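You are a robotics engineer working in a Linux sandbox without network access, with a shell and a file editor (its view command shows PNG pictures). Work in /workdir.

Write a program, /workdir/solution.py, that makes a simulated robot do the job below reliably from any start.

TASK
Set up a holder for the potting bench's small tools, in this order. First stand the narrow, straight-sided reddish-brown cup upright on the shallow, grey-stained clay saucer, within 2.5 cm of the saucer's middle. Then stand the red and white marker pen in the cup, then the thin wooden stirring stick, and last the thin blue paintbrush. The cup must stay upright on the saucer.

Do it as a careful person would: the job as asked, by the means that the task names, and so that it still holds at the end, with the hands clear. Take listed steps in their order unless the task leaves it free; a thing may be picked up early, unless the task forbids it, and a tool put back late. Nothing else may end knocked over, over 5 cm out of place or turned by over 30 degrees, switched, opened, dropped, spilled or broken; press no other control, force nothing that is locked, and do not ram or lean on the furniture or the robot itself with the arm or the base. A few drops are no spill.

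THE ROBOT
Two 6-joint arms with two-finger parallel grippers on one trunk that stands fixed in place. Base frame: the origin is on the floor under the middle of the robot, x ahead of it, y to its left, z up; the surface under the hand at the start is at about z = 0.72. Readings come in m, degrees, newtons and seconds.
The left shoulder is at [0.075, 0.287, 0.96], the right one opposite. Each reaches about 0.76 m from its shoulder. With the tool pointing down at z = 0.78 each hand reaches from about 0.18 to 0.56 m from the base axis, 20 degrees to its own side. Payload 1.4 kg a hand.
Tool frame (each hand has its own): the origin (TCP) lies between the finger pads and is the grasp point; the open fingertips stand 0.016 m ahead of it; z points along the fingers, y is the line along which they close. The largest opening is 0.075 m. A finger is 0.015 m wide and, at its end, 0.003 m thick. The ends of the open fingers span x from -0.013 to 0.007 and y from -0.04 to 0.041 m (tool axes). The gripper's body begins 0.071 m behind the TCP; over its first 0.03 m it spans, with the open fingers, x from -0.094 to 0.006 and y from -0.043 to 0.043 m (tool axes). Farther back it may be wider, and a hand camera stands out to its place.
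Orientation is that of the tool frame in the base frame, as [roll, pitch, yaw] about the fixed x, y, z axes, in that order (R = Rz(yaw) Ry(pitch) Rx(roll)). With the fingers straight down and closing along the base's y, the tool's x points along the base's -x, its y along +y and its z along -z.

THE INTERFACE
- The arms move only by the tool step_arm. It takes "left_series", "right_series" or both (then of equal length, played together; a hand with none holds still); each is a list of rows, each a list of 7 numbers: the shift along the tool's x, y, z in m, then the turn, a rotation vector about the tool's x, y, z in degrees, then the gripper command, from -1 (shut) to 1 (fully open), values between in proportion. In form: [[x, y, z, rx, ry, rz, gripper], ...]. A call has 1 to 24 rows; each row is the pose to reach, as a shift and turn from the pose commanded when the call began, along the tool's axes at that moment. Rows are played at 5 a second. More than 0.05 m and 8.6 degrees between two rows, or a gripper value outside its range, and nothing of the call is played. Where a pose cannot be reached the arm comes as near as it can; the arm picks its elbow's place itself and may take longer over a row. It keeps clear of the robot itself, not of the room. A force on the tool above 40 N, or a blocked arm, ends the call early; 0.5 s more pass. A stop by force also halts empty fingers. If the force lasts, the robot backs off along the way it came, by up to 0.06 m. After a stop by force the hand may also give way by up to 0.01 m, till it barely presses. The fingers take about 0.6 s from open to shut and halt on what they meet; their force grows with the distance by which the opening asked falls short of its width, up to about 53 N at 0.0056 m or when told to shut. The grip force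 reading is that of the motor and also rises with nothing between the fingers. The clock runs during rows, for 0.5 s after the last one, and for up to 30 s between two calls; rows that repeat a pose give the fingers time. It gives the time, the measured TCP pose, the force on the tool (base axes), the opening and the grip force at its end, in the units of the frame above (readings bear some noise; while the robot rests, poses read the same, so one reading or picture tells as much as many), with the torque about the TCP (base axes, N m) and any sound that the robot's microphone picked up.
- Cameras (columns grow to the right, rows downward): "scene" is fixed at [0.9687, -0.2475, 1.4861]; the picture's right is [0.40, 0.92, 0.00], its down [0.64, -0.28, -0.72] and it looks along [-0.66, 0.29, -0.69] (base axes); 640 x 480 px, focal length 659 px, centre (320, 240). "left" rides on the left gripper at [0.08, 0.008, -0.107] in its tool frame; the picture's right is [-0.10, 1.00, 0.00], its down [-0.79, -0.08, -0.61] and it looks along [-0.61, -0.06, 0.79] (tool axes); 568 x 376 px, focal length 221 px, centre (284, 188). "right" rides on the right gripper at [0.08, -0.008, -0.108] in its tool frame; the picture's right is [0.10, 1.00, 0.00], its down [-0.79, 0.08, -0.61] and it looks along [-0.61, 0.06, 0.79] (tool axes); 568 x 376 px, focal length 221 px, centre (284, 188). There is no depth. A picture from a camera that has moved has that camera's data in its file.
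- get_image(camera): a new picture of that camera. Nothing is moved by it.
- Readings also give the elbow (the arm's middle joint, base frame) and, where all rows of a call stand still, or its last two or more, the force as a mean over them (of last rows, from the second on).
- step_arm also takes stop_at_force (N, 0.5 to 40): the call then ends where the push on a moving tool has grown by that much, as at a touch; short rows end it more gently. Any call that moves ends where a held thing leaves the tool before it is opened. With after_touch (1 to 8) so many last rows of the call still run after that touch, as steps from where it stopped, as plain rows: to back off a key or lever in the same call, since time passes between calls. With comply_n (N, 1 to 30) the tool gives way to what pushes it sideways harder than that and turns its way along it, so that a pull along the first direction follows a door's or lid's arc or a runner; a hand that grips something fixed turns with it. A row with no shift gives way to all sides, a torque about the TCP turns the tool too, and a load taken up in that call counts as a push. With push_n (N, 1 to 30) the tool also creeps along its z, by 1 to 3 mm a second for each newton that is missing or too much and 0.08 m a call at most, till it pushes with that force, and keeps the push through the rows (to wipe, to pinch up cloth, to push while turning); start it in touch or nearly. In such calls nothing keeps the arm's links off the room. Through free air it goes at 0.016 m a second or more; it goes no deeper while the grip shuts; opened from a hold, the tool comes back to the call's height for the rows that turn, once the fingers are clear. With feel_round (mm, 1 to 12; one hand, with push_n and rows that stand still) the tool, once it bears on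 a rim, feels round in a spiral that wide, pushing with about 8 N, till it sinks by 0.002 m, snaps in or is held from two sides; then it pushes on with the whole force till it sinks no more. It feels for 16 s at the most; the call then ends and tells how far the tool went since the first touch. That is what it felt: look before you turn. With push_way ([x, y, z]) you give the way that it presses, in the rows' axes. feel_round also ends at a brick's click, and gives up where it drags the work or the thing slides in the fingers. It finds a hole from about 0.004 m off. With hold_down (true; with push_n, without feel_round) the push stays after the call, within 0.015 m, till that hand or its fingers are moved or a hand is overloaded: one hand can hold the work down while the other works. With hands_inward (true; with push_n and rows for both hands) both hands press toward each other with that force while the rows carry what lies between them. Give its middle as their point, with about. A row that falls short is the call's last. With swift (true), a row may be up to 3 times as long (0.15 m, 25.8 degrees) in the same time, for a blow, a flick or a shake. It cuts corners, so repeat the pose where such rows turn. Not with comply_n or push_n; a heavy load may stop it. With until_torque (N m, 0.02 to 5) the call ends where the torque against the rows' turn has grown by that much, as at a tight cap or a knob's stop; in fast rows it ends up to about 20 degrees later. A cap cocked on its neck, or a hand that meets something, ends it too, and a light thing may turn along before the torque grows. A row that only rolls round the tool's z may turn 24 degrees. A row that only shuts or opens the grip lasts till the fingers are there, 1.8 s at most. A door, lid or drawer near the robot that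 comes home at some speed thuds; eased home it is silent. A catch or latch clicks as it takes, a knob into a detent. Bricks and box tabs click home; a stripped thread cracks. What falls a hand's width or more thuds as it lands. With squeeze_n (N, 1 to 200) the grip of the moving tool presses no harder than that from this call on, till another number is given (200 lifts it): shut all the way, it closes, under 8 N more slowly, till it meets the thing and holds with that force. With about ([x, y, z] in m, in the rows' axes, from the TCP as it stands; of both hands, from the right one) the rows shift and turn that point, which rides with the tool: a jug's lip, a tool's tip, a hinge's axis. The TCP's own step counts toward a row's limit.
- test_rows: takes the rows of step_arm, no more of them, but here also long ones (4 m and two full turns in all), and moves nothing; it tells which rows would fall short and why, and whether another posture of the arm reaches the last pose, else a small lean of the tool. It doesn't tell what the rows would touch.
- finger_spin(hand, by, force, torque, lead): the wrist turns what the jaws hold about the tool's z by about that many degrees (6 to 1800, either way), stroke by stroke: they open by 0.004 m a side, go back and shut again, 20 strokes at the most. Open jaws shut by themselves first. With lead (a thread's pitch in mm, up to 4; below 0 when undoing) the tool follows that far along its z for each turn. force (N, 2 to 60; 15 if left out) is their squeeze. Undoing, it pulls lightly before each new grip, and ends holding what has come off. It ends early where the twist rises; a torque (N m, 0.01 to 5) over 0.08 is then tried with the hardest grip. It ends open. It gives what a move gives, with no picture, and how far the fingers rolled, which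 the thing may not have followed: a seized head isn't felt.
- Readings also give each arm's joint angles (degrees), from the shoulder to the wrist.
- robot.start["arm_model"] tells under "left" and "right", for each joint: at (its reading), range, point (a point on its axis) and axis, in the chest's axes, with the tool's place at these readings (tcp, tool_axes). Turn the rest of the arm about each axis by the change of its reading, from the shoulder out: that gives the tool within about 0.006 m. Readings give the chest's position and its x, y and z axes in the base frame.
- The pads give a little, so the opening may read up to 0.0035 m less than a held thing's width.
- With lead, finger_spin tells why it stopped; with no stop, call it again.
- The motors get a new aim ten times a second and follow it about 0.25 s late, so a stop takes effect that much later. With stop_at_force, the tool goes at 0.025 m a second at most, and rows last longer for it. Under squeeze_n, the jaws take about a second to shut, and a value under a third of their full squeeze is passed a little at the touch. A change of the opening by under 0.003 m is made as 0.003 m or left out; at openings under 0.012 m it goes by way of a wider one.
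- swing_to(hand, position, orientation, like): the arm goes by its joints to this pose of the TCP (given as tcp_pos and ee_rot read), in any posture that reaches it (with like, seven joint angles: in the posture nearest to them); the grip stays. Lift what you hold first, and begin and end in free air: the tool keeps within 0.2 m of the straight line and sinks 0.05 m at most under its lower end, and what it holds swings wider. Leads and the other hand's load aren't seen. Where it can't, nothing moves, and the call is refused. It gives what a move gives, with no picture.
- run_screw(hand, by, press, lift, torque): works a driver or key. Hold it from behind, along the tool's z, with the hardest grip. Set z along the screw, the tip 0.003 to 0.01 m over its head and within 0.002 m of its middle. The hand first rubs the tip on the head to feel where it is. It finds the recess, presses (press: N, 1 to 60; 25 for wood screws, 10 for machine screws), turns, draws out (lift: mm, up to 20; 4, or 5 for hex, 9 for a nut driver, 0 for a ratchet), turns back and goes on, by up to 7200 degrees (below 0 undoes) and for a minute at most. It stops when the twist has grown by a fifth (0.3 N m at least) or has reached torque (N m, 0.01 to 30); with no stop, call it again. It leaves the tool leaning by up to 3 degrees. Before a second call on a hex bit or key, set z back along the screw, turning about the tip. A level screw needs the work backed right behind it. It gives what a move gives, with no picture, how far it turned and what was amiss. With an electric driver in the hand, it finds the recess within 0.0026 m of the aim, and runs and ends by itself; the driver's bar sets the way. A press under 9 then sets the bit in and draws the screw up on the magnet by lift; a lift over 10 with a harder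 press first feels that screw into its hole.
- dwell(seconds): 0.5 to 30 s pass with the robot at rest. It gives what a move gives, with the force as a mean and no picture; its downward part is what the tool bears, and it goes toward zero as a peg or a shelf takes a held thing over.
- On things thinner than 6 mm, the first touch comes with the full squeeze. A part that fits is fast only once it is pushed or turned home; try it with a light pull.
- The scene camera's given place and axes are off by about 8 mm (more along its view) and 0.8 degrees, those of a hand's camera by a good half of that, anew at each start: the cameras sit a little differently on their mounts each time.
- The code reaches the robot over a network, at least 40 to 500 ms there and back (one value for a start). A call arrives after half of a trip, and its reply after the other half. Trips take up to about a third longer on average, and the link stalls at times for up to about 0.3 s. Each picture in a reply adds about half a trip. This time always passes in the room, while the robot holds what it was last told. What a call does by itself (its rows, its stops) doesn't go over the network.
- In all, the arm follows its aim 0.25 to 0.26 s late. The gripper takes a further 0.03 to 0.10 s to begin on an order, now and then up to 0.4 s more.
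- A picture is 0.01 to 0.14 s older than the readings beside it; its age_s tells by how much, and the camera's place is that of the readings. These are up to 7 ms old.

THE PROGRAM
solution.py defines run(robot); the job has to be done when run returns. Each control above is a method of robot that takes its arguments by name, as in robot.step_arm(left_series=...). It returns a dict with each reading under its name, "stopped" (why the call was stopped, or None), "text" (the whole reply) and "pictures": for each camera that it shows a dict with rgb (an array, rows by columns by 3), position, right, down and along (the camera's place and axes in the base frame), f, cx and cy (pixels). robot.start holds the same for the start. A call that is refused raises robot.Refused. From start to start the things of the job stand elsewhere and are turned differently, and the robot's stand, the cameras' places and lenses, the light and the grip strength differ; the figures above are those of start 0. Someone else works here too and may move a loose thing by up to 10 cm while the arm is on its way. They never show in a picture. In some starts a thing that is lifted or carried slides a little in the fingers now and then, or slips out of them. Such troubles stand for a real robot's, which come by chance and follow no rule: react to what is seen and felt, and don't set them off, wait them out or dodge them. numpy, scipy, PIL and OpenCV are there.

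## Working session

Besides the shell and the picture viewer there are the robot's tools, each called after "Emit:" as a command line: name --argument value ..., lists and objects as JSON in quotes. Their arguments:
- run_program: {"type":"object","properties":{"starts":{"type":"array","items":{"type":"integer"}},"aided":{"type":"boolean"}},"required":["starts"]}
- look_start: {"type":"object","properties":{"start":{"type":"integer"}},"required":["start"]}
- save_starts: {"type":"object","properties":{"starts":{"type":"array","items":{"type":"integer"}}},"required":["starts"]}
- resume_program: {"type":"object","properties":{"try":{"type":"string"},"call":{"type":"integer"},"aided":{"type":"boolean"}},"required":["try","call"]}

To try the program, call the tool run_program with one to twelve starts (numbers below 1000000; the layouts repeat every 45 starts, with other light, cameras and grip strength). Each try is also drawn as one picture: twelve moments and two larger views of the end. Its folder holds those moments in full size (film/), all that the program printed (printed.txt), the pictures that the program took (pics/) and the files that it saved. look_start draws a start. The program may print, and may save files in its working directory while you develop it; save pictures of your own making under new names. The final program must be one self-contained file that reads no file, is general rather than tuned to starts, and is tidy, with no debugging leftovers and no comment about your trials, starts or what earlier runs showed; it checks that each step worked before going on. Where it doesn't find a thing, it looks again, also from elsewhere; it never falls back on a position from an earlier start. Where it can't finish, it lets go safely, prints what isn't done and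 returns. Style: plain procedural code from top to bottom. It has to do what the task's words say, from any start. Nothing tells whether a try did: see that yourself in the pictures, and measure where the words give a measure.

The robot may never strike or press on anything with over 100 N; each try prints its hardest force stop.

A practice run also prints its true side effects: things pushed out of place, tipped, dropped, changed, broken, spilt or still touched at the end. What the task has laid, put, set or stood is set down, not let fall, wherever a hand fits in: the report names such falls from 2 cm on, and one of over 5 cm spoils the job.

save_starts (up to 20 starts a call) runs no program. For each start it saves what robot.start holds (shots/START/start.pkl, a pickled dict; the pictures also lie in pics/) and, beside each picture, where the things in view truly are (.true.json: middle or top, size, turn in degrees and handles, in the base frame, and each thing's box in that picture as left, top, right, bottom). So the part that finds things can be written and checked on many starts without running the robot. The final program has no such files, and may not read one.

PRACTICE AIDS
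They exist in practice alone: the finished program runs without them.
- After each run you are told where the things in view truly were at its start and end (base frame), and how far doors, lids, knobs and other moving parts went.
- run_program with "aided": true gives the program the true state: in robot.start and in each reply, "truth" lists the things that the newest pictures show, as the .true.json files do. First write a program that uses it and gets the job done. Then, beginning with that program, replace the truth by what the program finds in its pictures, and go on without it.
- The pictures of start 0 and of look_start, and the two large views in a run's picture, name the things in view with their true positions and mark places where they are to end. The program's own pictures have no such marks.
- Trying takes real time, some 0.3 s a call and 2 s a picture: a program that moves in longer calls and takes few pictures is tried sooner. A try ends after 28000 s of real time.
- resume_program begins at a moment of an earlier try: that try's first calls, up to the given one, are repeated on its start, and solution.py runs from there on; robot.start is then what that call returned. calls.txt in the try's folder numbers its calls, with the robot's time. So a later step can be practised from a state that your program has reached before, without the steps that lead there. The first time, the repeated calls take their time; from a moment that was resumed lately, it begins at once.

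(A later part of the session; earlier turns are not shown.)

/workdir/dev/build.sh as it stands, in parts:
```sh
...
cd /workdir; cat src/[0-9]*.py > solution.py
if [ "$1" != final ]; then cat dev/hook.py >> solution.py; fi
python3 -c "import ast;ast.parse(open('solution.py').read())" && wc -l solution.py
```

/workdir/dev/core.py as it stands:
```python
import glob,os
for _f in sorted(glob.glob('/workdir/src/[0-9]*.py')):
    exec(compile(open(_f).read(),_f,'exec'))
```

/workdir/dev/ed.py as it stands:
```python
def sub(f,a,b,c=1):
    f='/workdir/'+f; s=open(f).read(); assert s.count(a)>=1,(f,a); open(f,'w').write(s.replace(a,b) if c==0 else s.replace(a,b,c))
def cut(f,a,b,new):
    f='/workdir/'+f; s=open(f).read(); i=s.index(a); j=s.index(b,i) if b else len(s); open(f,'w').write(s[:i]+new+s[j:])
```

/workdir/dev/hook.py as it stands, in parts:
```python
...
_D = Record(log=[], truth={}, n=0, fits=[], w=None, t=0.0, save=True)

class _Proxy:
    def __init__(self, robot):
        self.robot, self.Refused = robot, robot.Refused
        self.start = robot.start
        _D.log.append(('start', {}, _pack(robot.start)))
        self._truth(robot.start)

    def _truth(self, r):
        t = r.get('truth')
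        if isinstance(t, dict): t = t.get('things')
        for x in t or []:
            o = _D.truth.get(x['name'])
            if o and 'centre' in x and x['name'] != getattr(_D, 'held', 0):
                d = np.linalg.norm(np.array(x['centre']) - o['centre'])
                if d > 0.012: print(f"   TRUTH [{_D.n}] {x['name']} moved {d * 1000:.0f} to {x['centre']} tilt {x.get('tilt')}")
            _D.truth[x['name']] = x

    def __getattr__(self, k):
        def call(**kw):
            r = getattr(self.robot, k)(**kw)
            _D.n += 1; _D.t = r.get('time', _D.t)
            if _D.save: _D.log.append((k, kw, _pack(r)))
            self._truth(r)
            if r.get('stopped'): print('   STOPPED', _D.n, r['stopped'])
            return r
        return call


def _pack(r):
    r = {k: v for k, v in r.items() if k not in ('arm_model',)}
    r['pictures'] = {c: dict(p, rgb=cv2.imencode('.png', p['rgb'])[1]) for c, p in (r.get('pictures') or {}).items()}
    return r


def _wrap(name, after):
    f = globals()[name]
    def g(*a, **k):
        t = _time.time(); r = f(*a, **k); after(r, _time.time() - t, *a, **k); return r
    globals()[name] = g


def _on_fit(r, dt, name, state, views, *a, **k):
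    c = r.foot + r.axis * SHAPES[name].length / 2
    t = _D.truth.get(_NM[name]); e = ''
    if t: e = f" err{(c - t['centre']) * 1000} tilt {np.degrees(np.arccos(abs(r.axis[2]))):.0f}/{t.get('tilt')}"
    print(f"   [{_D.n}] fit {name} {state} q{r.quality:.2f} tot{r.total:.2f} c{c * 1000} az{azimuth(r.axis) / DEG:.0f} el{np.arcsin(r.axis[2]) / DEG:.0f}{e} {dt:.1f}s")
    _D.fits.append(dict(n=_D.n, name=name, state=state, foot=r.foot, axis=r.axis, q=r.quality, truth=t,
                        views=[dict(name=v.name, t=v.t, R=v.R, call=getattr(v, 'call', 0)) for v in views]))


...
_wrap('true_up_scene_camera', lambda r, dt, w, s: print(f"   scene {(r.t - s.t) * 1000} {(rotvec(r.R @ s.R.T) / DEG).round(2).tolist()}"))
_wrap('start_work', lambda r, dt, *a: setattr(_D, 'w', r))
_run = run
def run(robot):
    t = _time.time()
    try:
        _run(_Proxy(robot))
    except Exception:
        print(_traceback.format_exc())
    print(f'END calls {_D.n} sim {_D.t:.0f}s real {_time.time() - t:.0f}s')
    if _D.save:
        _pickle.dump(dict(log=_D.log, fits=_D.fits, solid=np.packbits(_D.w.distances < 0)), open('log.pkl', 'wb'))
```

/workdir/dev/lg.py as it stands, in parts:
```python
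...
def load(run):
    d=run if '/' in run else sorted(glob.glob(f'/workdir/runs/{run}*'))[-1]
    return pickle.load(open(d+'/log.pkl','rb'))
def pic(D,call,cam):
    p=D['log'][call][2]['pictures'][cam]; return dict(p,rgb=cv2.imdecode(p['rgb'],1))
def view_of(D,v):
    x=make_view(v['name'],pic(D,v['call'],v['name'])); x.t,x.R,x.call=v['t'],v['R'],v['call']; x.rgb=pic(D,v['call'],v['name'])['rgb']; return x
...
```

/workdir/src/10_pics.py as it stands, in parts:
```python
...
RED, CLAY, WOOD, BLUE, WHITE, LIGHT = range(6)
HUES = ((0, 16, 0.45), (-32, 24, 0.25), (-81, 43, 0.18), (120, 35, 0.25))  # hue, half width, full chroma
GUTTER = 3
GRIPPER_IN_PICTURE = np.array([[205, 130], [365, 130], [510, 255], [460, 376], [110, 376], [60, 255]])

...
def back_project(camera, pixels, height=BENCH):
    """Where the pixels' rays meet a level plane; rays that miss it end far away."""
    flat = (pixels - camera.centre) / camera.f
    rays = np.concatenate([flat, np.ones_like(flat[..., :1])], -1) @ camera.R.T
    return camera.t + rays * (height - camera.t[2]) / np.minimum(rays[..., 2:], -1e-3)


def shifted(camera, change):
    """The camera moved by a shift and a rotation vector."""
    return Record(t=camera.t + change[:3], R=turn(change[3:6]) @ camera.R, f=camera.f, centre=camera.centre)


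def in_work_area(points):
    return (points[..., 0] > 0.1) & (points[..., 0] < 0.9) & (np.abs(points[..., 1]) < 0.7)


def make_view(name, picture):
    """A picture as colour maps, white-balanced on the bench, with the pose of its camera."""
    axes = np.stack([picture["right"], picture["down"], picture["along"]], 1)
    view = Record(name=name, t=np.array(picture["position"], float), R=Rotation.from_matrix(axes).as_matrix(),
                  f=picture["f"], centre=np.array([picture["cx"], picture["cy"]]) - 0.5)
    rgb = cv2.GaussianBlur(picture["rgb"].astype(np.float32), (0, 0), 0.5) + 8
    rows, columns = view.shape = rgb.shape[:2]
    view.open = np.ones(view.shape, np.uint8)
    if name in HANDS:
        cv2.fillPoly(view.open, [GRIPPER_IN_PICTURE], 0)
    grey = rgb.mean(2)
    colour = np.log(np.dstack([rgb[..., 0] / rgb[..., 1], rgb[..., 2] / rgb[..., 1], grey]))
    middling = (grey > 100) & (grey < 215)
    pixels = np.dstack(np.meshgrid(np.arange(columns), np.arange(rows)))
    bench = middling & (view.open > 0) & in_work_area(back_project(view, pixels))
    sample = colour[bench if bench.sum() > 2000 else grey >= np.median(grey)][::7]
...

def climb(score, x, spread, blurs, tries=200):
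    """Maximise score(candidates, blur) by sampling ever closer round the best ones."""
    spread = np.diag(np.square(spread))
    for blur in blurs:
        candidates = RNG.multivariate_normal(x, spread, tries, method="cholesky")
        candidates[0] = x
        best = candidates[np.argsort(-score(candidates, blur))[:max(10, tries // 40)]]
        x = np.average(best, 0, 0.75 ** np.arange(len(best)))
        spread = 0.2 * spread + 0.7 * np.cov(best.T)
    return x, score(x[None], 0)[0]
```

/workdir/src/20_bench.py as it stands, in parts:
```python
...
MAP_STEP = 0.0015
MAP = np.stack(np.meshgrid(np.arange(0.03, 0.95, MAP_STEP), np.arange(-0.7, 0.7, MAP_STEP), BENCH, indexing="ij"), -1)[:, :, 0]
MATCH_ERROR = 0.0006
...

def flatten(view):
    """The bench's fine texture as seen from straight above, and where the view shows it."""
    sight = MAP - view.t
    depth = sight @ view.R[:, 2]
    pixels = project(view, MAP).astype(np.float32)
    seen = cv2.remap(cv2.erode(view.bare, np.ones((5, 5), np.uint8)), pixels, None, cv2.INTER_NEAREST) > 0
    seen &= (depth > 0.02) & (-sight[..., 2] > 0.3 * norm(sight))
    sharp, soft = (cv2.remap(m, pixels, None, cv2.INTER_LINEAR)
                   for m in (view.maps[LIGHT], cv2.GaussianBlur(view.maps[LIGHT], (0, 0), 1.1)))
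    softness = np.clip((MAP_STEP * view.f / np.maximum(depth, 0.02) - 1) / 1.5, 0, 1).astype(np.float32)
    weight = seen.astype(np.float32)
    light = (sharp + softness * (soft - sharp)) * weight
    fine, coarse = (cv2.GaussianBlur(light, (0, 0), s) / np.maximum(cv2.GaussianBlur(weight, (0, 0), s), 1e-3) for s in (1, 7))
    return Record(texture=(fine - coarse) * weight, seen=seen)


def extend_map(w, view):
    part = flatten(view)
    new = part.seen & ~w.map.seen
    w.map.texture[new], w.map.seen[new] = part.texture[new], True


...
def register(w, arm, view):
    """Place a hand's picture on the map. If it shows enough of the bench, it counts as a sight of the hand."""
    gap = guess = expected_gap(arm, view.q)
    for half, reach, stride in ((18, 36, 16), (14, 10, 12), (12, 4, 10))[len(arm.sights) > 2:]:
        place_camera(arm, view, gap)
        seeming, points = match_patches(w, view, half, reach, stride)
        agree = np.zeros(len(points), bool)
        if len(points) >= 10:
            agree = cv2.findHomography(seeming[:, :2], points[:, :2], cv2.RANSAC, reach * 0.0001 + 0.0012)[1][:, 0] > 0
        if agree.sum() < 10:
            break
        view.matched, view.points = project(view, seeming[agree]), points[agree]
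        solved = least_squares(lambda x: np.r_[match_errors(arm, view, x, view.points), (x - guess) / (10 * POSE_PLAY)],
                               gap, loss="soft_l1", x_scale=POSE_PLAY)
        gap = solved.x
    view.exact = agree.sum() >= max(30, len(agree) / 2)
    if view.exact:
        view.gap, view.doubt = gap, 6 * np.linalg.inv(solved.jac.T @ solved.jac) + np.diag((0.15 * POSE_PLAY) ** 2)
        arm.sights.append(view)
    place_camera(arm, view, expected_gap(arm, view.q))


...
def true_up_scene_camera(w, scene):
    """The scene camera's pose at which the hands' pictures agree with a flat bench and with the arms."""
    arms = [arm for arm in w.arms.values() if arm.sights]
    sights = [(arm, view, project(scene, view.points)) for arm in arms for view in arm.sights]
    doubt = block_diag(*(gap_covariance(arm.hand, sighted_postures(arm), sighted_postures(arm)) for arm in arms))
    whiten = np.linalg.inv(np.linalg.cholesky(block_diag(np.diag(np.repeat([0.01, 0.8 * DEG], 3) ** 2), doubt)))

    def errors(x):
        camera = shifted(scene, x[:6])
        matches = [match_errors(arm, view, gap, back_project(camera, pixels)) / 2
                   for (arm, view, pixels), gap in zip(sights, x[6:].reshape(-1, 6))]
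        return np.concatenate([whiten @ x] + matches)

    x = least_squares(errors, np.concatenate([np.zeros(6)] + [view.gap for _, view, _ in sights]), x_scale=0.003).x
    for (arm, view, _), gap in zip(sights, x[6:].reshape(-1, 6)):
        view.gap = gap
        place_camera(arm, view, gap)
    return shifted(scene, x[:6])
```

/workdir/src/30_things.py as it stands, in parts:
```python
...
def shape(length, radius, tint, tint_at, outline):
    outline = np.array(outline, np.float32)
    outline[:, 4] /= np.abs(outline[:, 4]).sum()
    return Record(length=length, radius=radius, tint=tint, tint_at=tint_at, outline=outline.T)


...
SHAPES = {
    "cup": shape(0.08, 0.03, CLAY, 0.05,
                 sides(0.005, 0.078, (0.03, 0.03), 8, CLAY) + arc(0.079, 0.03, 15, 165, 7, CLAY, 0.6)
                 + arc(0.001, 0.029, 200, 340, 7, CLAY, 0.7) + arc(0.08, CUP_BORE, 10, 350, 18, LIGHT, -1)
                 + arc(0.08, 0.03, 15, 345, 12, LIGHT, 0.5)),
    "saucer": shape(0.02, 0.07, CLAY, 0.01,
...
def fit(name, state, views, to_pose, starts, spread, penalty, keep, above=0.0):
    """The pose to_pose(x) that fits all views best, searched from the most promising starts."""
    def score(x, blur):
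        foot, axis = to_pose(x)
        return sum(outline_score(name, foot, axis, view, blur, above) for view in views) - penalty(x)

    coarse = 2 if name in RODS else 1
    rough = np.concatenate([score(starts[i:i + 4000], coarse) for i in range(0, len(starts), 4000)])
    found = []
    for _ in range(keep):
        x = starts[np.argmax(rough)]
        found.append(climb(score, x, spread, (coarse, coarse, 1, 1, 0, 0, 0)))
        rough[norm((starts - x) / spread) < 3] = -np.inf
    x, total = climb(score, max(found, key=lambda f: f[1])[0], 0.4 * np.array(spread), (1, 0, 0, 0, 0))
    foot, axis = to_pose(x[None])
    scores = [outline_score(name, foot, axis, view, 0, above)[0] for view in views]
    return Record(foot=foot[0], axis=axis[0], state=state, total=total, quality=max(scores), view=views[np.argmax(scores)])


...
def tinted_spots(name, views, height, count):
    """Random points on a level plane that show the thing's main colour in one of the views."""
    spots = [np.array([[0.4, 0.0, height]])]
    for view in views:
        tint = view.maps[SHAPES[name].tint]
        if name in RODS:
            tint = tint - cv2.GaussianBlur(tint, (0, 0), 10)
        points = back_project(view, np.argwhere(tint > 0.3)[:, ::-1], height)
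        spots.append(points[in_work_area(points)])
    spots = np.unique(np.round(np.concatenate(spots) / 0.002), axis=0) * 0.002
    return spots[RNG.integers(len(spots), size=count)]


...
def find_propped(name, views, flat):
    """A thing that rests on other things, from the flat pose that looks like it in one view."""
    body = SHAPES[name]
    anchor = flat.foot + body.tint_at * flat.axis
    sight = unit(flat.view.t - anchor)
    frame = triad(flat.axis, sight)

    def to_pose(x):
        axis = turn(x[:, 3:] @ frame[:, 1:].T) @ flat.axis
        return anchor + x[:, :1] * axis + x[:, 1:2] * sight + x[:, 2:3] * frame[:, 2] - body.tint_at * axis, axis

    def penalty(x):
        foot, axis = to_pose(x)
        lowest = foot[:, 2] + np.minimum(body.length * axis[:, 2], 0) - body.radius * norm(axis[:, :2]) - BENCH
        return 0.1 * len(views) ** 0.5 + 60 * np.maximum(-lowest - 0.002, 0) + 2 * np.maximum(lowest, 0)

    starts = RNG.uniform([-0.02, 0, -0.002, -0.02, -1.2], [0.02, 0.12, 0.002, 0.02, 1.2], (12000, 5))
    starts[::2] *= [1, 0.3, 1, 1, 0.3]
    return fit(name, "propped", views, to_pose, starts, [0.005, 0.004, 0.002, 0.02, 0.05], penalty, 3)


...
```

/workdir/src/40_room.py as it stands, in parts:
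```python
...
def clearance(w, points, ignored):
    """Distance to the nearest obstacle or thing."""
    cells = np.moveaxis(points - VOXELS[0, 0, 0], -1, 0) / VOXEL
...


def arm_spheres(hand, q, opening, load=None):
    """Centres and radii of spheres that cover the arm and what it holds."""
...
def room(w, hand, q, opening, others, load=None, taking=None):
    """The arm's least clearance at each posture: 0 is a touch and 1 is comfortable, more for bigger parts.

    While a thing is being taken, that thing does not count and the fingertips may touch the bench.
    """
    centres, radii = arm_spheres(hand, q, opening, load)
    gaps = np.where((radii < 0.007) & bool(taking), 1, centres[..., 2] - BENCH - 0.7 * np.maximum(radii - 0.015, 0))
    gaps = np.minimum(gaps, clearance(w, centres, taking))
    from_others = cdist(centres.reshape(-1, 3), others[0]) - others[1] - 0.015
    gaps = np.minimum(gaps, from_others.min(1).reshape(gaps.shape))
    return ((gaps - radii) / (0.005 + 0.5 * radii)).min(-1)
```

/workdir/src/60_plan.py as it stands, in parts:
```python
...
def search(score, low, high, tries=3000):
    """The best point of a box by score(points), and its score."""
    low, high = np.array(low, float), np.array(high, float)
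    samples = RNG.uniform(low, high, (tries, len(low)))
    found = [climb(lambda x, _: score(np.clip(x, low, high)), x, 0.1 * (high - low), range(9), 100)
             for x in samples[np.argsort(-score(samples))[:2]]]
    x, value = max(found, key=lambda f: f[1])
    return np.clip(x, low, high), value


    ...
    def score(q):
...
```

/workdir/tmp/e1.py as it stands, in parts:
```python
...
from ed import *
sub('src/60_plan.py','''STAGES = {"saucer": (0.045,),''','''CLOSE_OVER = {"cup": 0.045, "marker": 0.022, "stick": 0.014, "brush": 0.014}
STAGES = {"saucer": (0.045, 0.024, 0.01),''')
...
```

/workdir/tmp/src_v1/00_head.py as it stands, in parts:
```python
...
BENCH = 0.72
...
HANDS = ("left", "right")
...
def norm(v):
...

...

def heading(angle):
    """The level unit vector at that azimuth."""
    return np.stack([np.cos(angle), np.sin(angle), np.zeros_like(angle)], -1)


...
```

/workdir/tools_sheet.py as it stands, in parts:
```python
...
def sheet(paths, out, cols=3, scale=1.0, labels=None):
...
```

```bash
cd /workdir; for s in 55 57 58 63 76; do echo == $s; grep -nE "Interrupted|PLAN|STOPPED|Trace" runs/008_start$s/printed.txt | cut -c1-170; done
```

```text
== 55
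45:PLAN cup to saucer right side1 flipFalse v-0.00 s60 tilt55 spin-27 goal123[] 14.5s
51:Interrupted: the cup has moved.
85:PLAN cup to saucer right side1 flipFalse v-0.00 s60 tilt52 spin2 goal107[] 2.1s
145:PLAN marker to cup right side1 flipFalse v0.06 s113 tilt13 spin0 goal93[-6.8  2.8  3.2 -1. ] 4.2s
157:Interrupted: the fingers missed the marker.
192:PLAN marker to cup right side-1 flipTrue v0.03 s17 tilt-25 spin0 goal144[-6.9  2.   3.  -1.1] 4.4s
254:PLAN stick to cup left side-1 flipFalse v-0.56 s152 tilt35 spin2 goal166[ -5.3 -14.8  -1.  -11.5] 3.9s
319:PLAN brush to cup none
320:PLAN brush to bench left side1 flipFalse v-0.08 s81 tilt-24 spin-0 goal-40[503.6 190.6] 4.3s
354:PLAN brush to cup left side1 flipFalse v-1.05 s152 tilt4 spin-2 goal83[-17.4  -4.5 -13.3  -4.3] 2.3s
== 57
45:PLAN cup to saucer right side1 flipFalse v-0.12 s60 tilt37 spin17 goal-229[] 5.2s
106:PLAN marker to cup right side-1 flipTrue v-0.13 s18 tilt0 spin-2 goal100[-8.7  3.9  4.4 -3.3] 4.7s
168:PLAN stick to cup left side1 flipTrue v-0.73 s13 tilt-32 spin-2 goal-40[10.  11.9  6.1 10.1] 3.0s
254:PLAN brush to cup right side1 flipFalse v-0.99 s158 tilt5 spin-1 goal-199[  0.5 -17.9  -4.7 -13. ] 2.6s
== 58
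45:PLAN cup to saucer right side1 flipFalse v-0.49 s59 tilt32 spin22 goal138[] 10.2s
== 63
45:PLAN cup to saucer right side1 flipFalse v-0.01 s60 tilt48 spin-15 goal132[] 2.2s
105:PLAN marker to cup right side-1 flipTrue v0.04 s12 tilt-8 spin0 goal102[-5.3  5.2  2.2 -2.7] 5.4s
167:PLAN stick to cup left side-1 flipFalse v-0.99 s142 tilt27 spin2 goal174[ -6.6  16.1 -12.7  -4. ] 2.9s
231:PLAN brush to cup left side1 flipFalse v-1.39 s168 tilt-8 spin-12 goal28[ 4.4 17.4 10.7  4.2] 2.6s
236:Interrupted: the brush is not to be seen where it should be.
270:PLAN brush to cup left side1 flipFalse v-1.06 s177 tilt9 spin-9 goal102[14.4 10.7  7.5 12. ] 2.2s
== 76
45:PLAN cup to saucer right side1 flipFalse v-0.00 s60 tilt50 spin-5 goal126[] 17.8s
```

```bash
cd /workdir; sed -n 45,53p runs/008_start55/printed.txt | cut -c1-170; echo; sed -n 145,160p runs/008_start55/printed.txt | cut -c1-170; echo; sed -n 231,239p runs/008_start63/printed.txt | cut -c1-170; grep -h TRUTH runs/008_start63/printed.txt | tail -12
```

```text
PLAN cup to saucer right side1 flipFalse v-0.00 s60 tilt55 spin-27 goal123[] 14.5s
   TRUTH [25] stick cup moved 68 to [0.609, -0.316, 0.76] tilt 0
   [25] t=62 at right [ 574.1 -253.6  860. ] q[ 10  40  81  28 -21  32] err[-0.   0.  -1.2] 0.4deg F[-4.4 -0.6  0.9] w75.0 5.2s
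   [26] view right exact=True n=269 [-9.3 -3.7 -4.7] [0.7 2.5 1.2] news [-1.1  0.   0.5]
   [27] fit cup standing q0.09 tot0.04 c[ 544.6 -243.   760. ] az0 el90 err[-67.4  78.    0. ] tilt 0/0 0.4s
   [27] fit cup standing q0.63 tot1.25 c[ 604.1 -321.1  760. ] az0 el90 err[-7.9 -0.1  0. ] tilt 0/0 0.7s
Interrupted: the cup has moved.
   [28] t=69 at right [ 574.1 -253.6  860. ] q[ 10  40  81  27 -22  32] err[1.7 0.7 0.8] 0.5deg F[-2.5 -1.3  0. ] w75.0 84.9s
   [29] t=103 at right [ 290. -300. 1000.] q[ 1  1 99 79 -2  1] err[ 1.  -0.3  0.2] 0.2deg F[3.1 0.7 2.3] w75.0 51.7s

PLAN marker to cup right side1 flipFalse v0.06 s113 tilt13 spin0 goal93[-6.8  2.8  3.2 -1. ] 4.2s
   [90] t=324 at right [ 444.7 -253.6  785.8] q[-1 51 80 56  8 47] err[ 0.1  0.4 -2.3] 0.2deg F[-5.   0.2  0.4] w40.0 10.3s
   [91] view right exact=True n=179 [-6.  -0.1  2.2] [2.  1.1 0.4] news [ 2.7  0.4 -0.5]
   [92] fit marker lying q0.67 tot1.16 c[ 413.9 -218.9  729. ] az-48 el0 err[-7.1 -0.9  0. ] tilt 90/0 0.1s
   [92] fit marker lying q0.66 tot1.16 c[ 413.9 -218.9  729. ] az-48 el0 err[-7.1 -0.9  0. ] tilt 90/0 0.3s
   [95] t=333 at right [ 445.2 -253.5  757.8] q[-1 55 80 53  8 46] err[ 0.  -0.4 -0.7] 0.2deg F[ 6.3  0.6 -1.6] w40.0 8.6s
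   [96] view right exact=True n=159 [-6.  -0.3  2.1] [2.1 1.2 0.4] news [ 0.3 -0.2 -0.3]
   [97] fit marker lying q0.44 tot0.87 c[ 414.  -218.9  729. ] az-48 el0 err[-7.  -0.9  0. ] tilt 90/0 0.1s
   [97] fit marker lying q0.44 tot0.87 c[ 414. -219.  729.] az-48 el0 err[-7. -1.  0.] tilt 90/0 0.2s
   [98] t=338 at right [ 445.4 -253.4  733.8] q[-1 56 80 52  8 47] err[ 1.8  0.1 18.4] 0.5deg F[-4.9  0.7  9.8] w40.0 6.2s
   TRUTH [99] marker pen moved 18 to [0.408, -0.23, 0.73] tilt 104
   [99] grip right 0 -> 0.0 25.4N
Interrupted: the fingers missed the marker.
   [100] grip right 20 -> 20.2 0.6N
   [101] t=346 at right [ 444.7 -253.6  785.8] q[-1 52 79 57  8 47] err[-2.1 -1.  -1.8] 0.7deg F[ 0.2  0.7 -2.2] w20.0 5.1s
   [102] t=350 at right [ 290. -300. 1000.] q[ 1  0 99 79 -1  1] err[-1.2  0.5  0.7] 0.4deg F[ 2.4 -0.6  1.4] w20.0 5.4s

PLAN brush to cup left side1 flipFalse v-1.39 s168 tilt-8 spin-12 goal28[ 4.4 17.4 10.7  4.2] 2.6s
   TRUTH [137] art brush moved 85 to [0.336, 0.041, 0.725] tilt 0
   [137] t=436 at left [258.9 -69.7 783.4] q[-63  54  70  64 -11  72] err[ 2.  -2.1  0.6] 0.6deg F[-0.6  0.4  0.2] w27.8 17.7s
   [138] view left exact=True n=55 [10.6  3.9 -5.8] [ 0.3  1.4 -4.3] news [ 8.   2.6 -2.7]
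   [139] fit brush propped q0.00 tot-0.00 c[299.1 -34.  724.7] az-140 el2 err[-36.9 -75.   -0.3] tilt 88/0 0.3s
Interrupted: the brush is not to be seen where it should be.
   [140] t=441 at left [258.9 -69.7 783.4] q[-64  53  72  63 -12  72] err[-0.5  1.5 -2.4] 0.5deg F[ 2.7 -5.1 -2.1] w27.8 3.4s
   [142] t=452 at left [ 290.  300. 1000.] q[  0   0 100  80   1  -5] err[-1.8 -0.2  0.4] 0.1deg F[ 1.9 -0.4  0.5] w27.8 11.0s
   [144] t=455 at left [ 268.5  253.4 1003.6] q[ -9  -5 103  80   1 -23] err[-0.6 -0.3  0.1] 0.2deg F[5.  0.8 3.1] w75.1 3.2s
   TRUTH [109] stirring stick moved 60 to [0.476, 0.17, 0.889] tilt 38
   TRUTH [110] stirring stick moved 112 to [0.483, 0.066, 0.929] tilt 15
   TRUTH [117] stirring stick moved 27 to [0.49, 0.068, 0.905] tilt 12
   TRUTH [121] stirring stick moved 32 to [0.493, 0.077, 0.874] tilt 12
   TRUTH [125] stirring stick moved 54 to [0.492, 0.089, 0.821] tilt 12
   TRUTH [126] stirring stick moved 19 to [0.497, 0.074, 0.81] tilt 28
   TRUTH [137] art brush moved 85 to [0.336, 0.041, 0.725] tilt 0
   TRUTH [176] art brush moved 47 to [0.336, 0.043, 0.772] tilt 0
   TRUTH [177] art brush moved 72 to [0.394, 0.063, 0.809] tilt 34
   TRUTH [178] art brush moved 60 to [0.432, 0.072, 0.854] tilt 54
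   TRUTH [179] art brush moved 60 to [0.465, 0.085, 0.902] tilt 71
   TRUTH [180] art brush moved 68 to [0.507, 0.096, 0.954] tilt 91
```

```bash
cd /workdir; cat > tmp/v1.py <<'EOF'
import sys; sys.path.insert(0,'/workdir/dev')
from lg import *
D=load('008_start55')
ims=[];lab=[]
for c,cam in [(91,'right'),(96,'right'),(97,'scene')]:
    p=pic(D,c,cam); v=make_view(cam,p); im=np.ascontiguousarray(p['rgb'][...,::-1]); 
    ims.append(cv2.resize(im,(640,480 if cam=='scene' else 424))); lab.append(f'{c} {cam}')
for n,(k,kw,r) in enumerate(D['log'][:60]):
    if k=='get_image' and kw['camera']=='right' and n>44 or k=='get_image' and kw['camera']=='scene' and 50<n<60:
        cam=kw['camera']; p=pic(D,n,cam); v=make_view(cam,p); im=np.ascontiguousarray(p['rgb'][...,::-1]); im[v.bare>0]=im[v.bare>0]//2+np.array([0,100,0],np.uint8)
        ims.append(im); lab.append(f'{n} {cam}')
ims=[cv2.copyMakeBorder(i,0,480-i.shape[0],0,640-i.shape[1],cv2.BORDER_CONSTANT) for i in ims]
sheet(ims[:9],'tmp/a.png',3,1,lab[:9])
EOF
python3 tmp/v1.py
```

```text
(no output)
```

View /workdir/tmp/a.png

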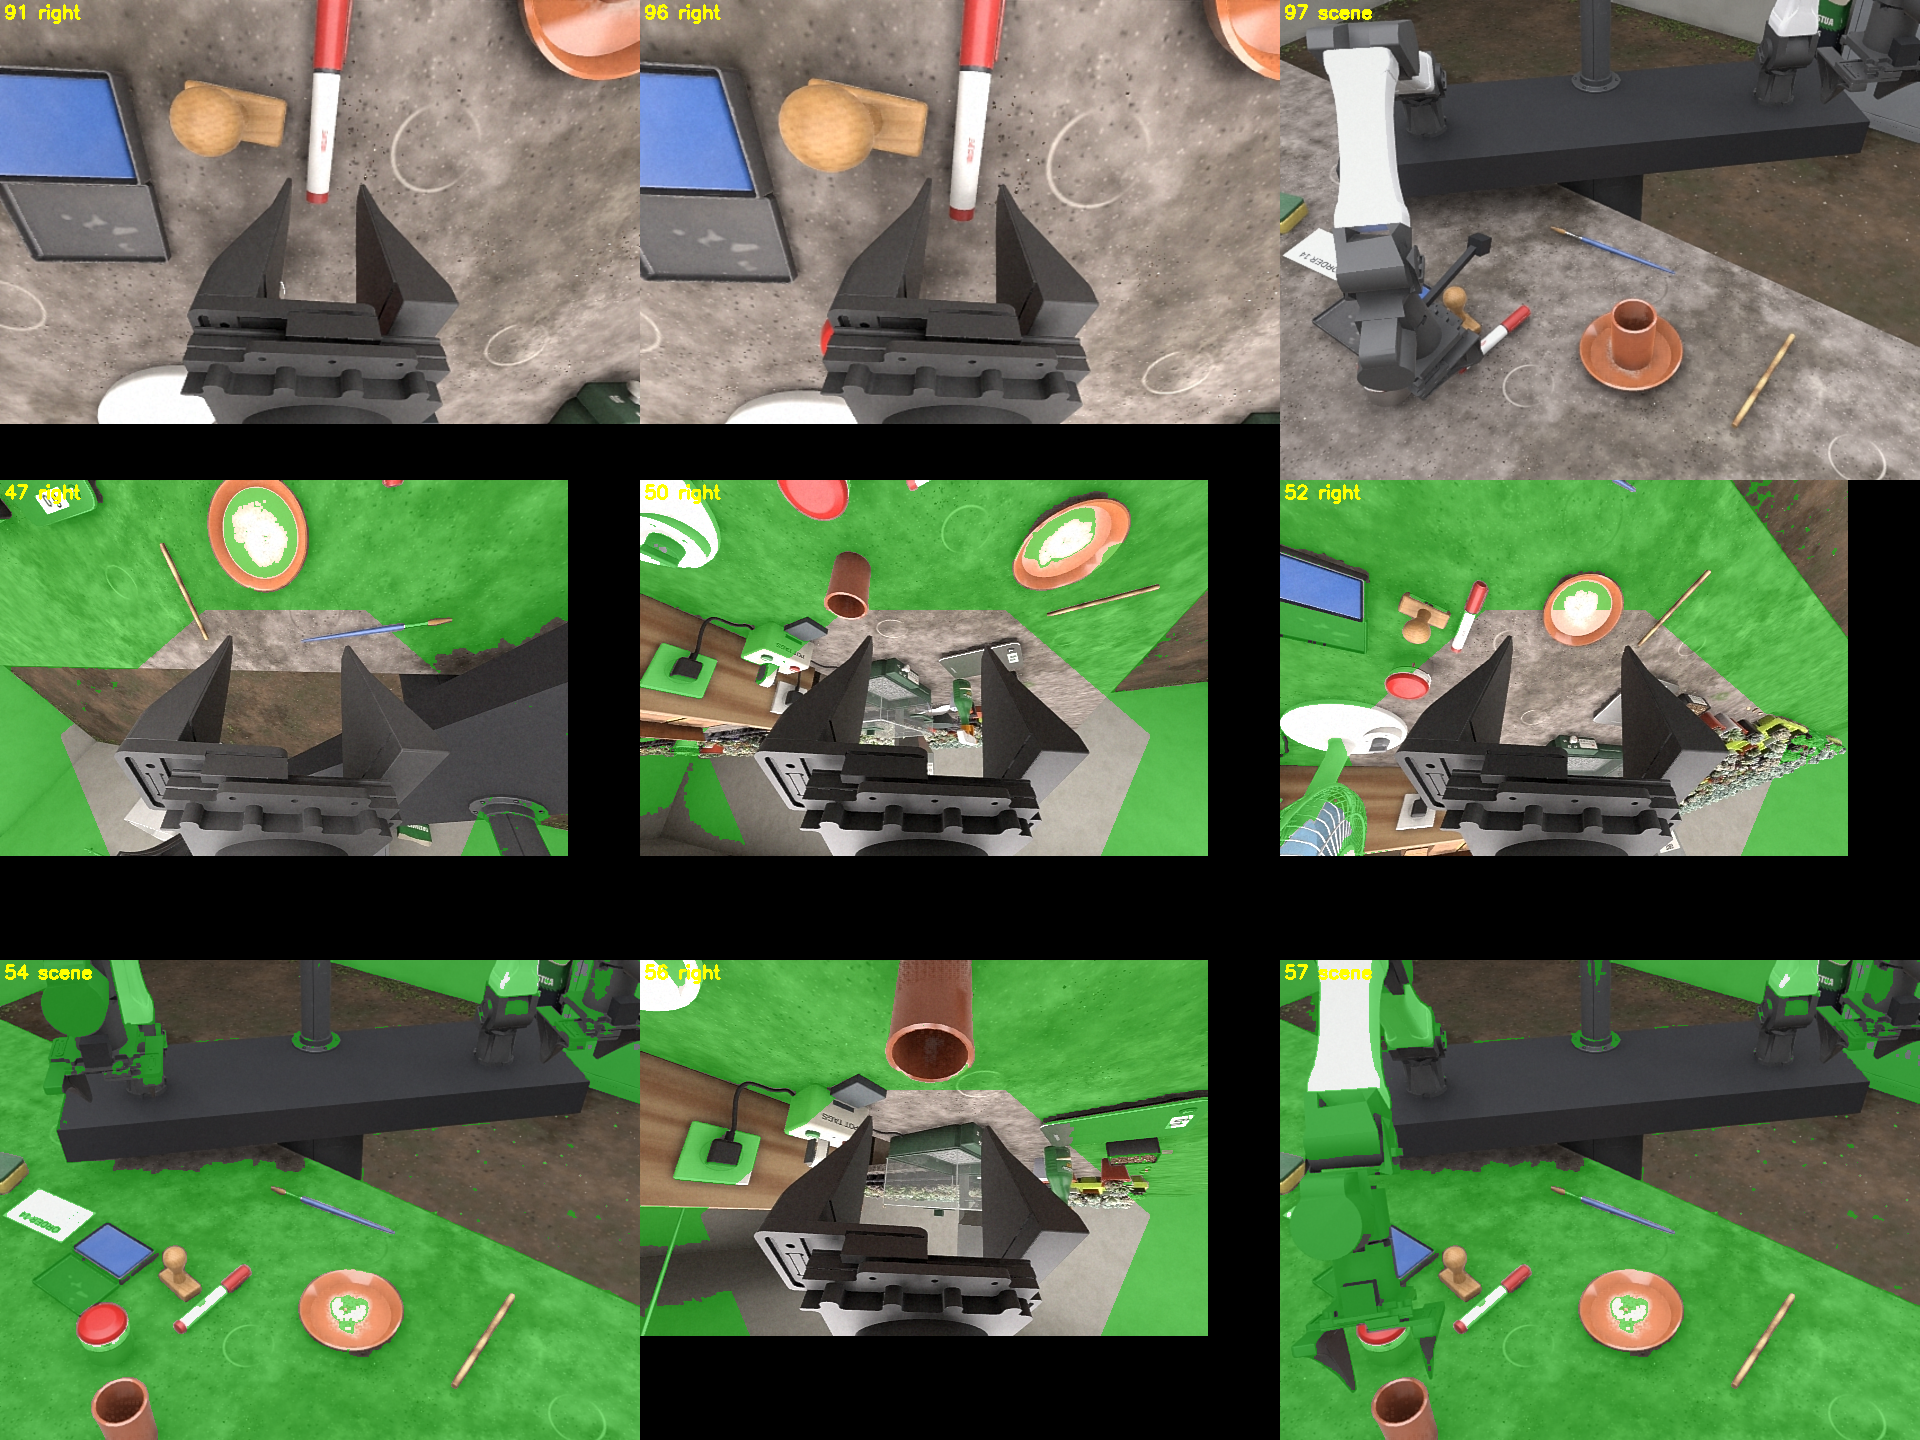

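```bash
cd /workdir; cp -r src tmp/src_v2; cat > tmp/e2.py <<'EOF'
import sys; sys.path.insert(0,'dev')
from ed import *
# helpers
sub('src/00_head.py','''def heading(angle):''','''def in_batches(function, rows, size):
    return np.concatenate([function(rows[i:i + size]) for i in range(0, max(len(rows), 1), size)])


def heading(angle):''')
# pictures
sub('src/10_pics.py','GUTTER = 3\n','MAP_UNIT = np.float32(1 / 4000)\n')
cut('src/10_pics.py','    view.open = np.ones','def climb','''    unhidden = np.ones(view.shape, np.uint8)
    if name in HANDS:
        cv2.fillPoly(unhidden, [GRIPPER_IN_PICTURE], 0)
    grey = rgb.mean(2)
    colour = np.log(np.dstack([rgb[..., 0] / rgb[..., 1], rgb[..., 2] / rgb[..., 1], grey]))
    u, v = np.meshgrid(np.arange(0, columns, 3), np.arange(0, rows, 3))
    middling = (grey[v, u] > 100) & (grey[v, u] < 215)
    bench = middling & (unhidden[v, u] > 0) & in_work_area(back_project(view, np.dstack([u, v])))
    sample = colour[v, u][bench if bench.sum() > 220 else grey[v, u] >= np.median(grey)]
    white = np.median(sample, 0)
    off_white = norm(sample[:, :2] - white[:2])
    colour -= np.median(sample[off_white <= np.median(off_white)], 0)
    a, b, light = np.moveaxis(colour, -1, 0)
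    hue, chroma = np.degrees(np.arctan2(b, a)), np.hypot(a, b)
    maps = [np.clip(2 - 2 * np.abs(hue - middle) / half, 0, 1) * np.clip((chroma - 0.04) / full, 0, 1)
            for middle, half, full in HUES]
    maps[WOOD] *= np.clip(3 + 4 * light, 0, 1)
    maps += [np.clip(light / 0.35, 0, 1) * np.clip(2 - chroma / 0.17, 0, 1), light]
    view.maps = np.array([[((cv2.GaussianBlur(m, (0, 0), blur) if blur else m) / MAP_UNIT).astype(np.int16) for m in maps]
                          for blur in range(3)])
    colour = cv2.GaussianBlur(colour, (0, 0), 0.9)
    plain = (norm(colour[..., :2]) < 0.11) & (colour[..., 2] > -0.65) & (grey < 240) & (unhidden > 0)
    view.bench_coloured = cv2.morphologyEx(plain.astype(np.uint8), cv2.MORPH_CLOSE, np.ones((3, 3), np.uint8))
    return view


def read_maps(view, pixels, channel, blur):
    """The colour maps at those pixels, one channel for each column; NaN outside the picture."""
    rows, columns = view.shape
    u, v = pixels[..., 0].astype(np.float32), pixels[..., 1].astype(np.float32)
    values = cv2.remap(view.maps[blur].reshape(-1, columns), u, v + channel * rows, cv2.INTER_LINEAR)
    return np.where((u >= 0) & (u <= columns - 1) & (v >= 0) & (v <= rows - 1), values * MAP_UNIT, np.nan)


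''')
sub('src/10_pics.py','MAP_UNIT','COLOUR_UNIT',0)
cut('src/20_bench.py','def flatten','def extend_map','''def flatten(view):
    """The bench's fine texture as seen from straight above, and where the view shows it."""
    sight = MAP - view.t.astype(np.float32)
    ahead = sight @ view.R.astype(np.float32)
    depth = np.maximum(ahead[..., 2], 0.02)
    pixels = ahead[..., :2] * (float(view.f) / depth)[..., None] + view.centre.astype(np.float32)
    seen = cv2.remap(cv2.erode(view.bench_coloured, np.ones((5, 5), np.uint8)), pixels, None, cv2.INTER_NEAREST) > 0
    seen &= (depth > 0.02) & (-sight[..., 2] > 0.3 * norm(sight))
    sharp, soft = (cv2.remap(m, pixels, None, cv2.INTER_LINEAR) * COLOUR_UNIT for m in view.maps[:2, LIGHT])
    softness = np.clip((MAP_STEP * float(view.f) / depth - 1) / 1.5, 0, 1)
    weight = seen.astype(np.float32)
    light = (sharp + softness * (soft - sharp)) * weight
    fine, coarse = (cv2.GaussianBlur(light, (0, 0), s) / np.maximum(cv2.GaussianBlur(weight, (0, 0), s), 1e-3) for s in (1, 7))
    return Record(texture=(fine - coarse) * weight, seen=seen)


''')
sub('src/20_bench.py','''MAP = np.stack(np.meshgrid(np.arange(0.03, 0.95, MAP_STEP), np.arange(-0.7, 0.7, MAP_STEP), BENCH, indexing="ij"), -1)[:, :, 0]''',
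'''MAP = np.dstack(np.meshgrid(np.arange(0.03, 0.95, MAP_STEP), np.arange(-0.7, 0.7, MAP_STEP), BENCH, indexing="ij")).astype(np.float32)''')
sub('src/20_bench.py','arm.sights.append(view)','arm.sights.append(Record(**{**vars(view), "maps": None, "bench_coloured": None}))')
cut('src/20_bench.py','    x = least_squares(errors',None,'''    start = np.concatenate([np.zeros(6)] + [view.gap for _, view, _ in sights])
    return shifted(scene, least_squares(errors, start, x_scale=0.003).x[:6])
''')
sub('src/30_things.py','''np.concatenate([score(starts[i:i + 4000], coarse) for i in range(0, len(starts), 4000)])''','in_batches(lambda x: score(x, coarse), starts, 1000)')
sub('src/30_things.py','view=views[np.argmax(scores)])','eye=views[np.argmax(scores)].t)')
sub('src/30_things.py','flat.view.t','flat.eye')
sub('src/30_things.py','tint = view.maps[SHAPES[name].tint]','tint = view.maps[0, SHAPES[name].tint] * COLOUR_UNIT')
cut('src/40_room.py','    centres, radii = arm_spheres(hand, q, opening, load)\n    gaps',None,'''    def least(postures):
        centres, radii = arm_spheres(hand, postures, opening, load)
        gaps = np.where((radii < 0.007) & bool(taking), 1, centres[..., 2] - BENCH - 0.7 * np.maximum(radii - 0.015, 0))
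        gaps = np.minimum(gaps, clearance(w, centres, taking))
        from_others = (cdist(centres.reshape(-1, 3), others[0]) - others[1]).min(1) - 0.015
        return ((np.minimum(gaps, from_others.reshape(gaps.shape)) - radii) / (0.005 + 0.5 * radii)).min(-1)

    return in_batches(least, q.reshape(-1, 6), 100).reshape(q.shape[:-1])
''')
sub('src/60_plan.py','np.argsort(-score(samples))','np.argsort(-in_batches(score, samples, 300))')
# hook: write the log as it goes
sub('dev/hook.py',"_D.log.append(('start', {}, _pack(robot.start)))","_put('call', ('start', {}, _pack(robot.start)))")
sub('dev/hook.py',"if _D.save: _D.log.append((k, kw, _pack(r)))","_put('call', (k, kw, _pack(r)))")
sub('dev/hook.py',"    _D.fits.append(dict(","    _put('fit', dict(")
sub('dev/hook.py',"class _Proxy:","""_D.file = open('log.pkl', 'wb')


def _put(kind, x):
    _pickle.dump((kind, x), _D.file); _D.file.flush()


class _Proxy:""")
cut('dev/hook.py',"    print(f'END calls",None,"""    import resource
    print(f'END calls {_D.n} sim {_D.t:.0f}s real {_time.time() - t:.0f}s cpu {_time.process_time():.0f}s peak {resource.getrusage(0).ru_maxrss / 1000:.0f}MB')
""")
sub('dev/hook.py',"_wrap('start_work'","_wrap('map_obstacles', lambda r, dt, w, *a: _put('solid', np.packbits(w.distances < 0)))\n_wrap('start_work'")
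cut('dev/lg.py',"    return pickle.load(open(d+","def pic","""    f=open(d+'/log.pkl','rb'); x=pickle.load(f)
    if isinstance(x,dict): return x
    D=dict(log=[],fits=[],solid=[])
    while True:
        D[{'call':'log','fit':'fits','solid':'solid'}[x[0]]].append(x[1])
        try: x=pickle.load(f)
        except Exception: return D
""")
EOF
python3 tmp/e2.py; cat dev/core.py dev/truth.py; cat > tmp/ncc.py <<'EOF'
import sys; sys.path.insert(0,'/workdir/dev')
from lg import *
def survey_views(D,k=0):
    fs=[f for f in D['fits'] if f['name']=='saucer' and len(f['views'])>5]
    return [view_of(D,v) for v in fs[k]['views']],fs[k]['n']
if __name__=='__main__':
    D=load(sys.argv[1]); views,n=survey_views(D,int(sys.argv[2]))
    parts=[flatten(v) for v in views]; ims=[];lab=[]
    for i,(v,p) in enumerate(zip(views,parts)):
        ref=sum(np.clip(o.texture,-.1,.1) for u,o in zip(views,parts) if norm(u.t-v.t)>0.03); t=np.clip(p.texture,-.1,.1); ref=ref*p.seen
        b=lambda m: cv2.GaussianBlur(m,(0,0),5)
        ncc=b(t*ref)/np.sqrt(b(t*t)*b(ref*ref)+1e-12)
        im=cv2.applyColorMap((np.clip(ncc,0,1)*255).astype(np.uint8),cv2.COLORMAP_JET)*p.seen[...,None]
        ims.append(cv2.resize(im[::-1,::-1],None,fx=.55,fy=.55,interpolation=cv2.INTER_AREA)); lab.append(v.name)
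    sheet(ims[1:],'tmp/a.png',3,1,lab[1:])
EOF
python3 tmp/ncc.py 008_start55 1
```

```text
import glob,os
for _f in sorted(glob.glob('/workdir/src/[0-9]*.py')):
    exec(compile(open(_f).read(),_f,'exec'))
import json,numpy as np
def truth(i):
    T={}
    for c in ['scene','left','right']:
        for t in json.load(open(f'/workdir/shots/{i}/pics/000_{c}.true.json'))['things']:
            T.setdefault(t['name'],t)
    return T
def axis(t):
    a=np.radians(t['yaw']+(90 if t['name']=='stirring stick' else 0)); return np.array([np.cos(a),np.sin(a),0])
```

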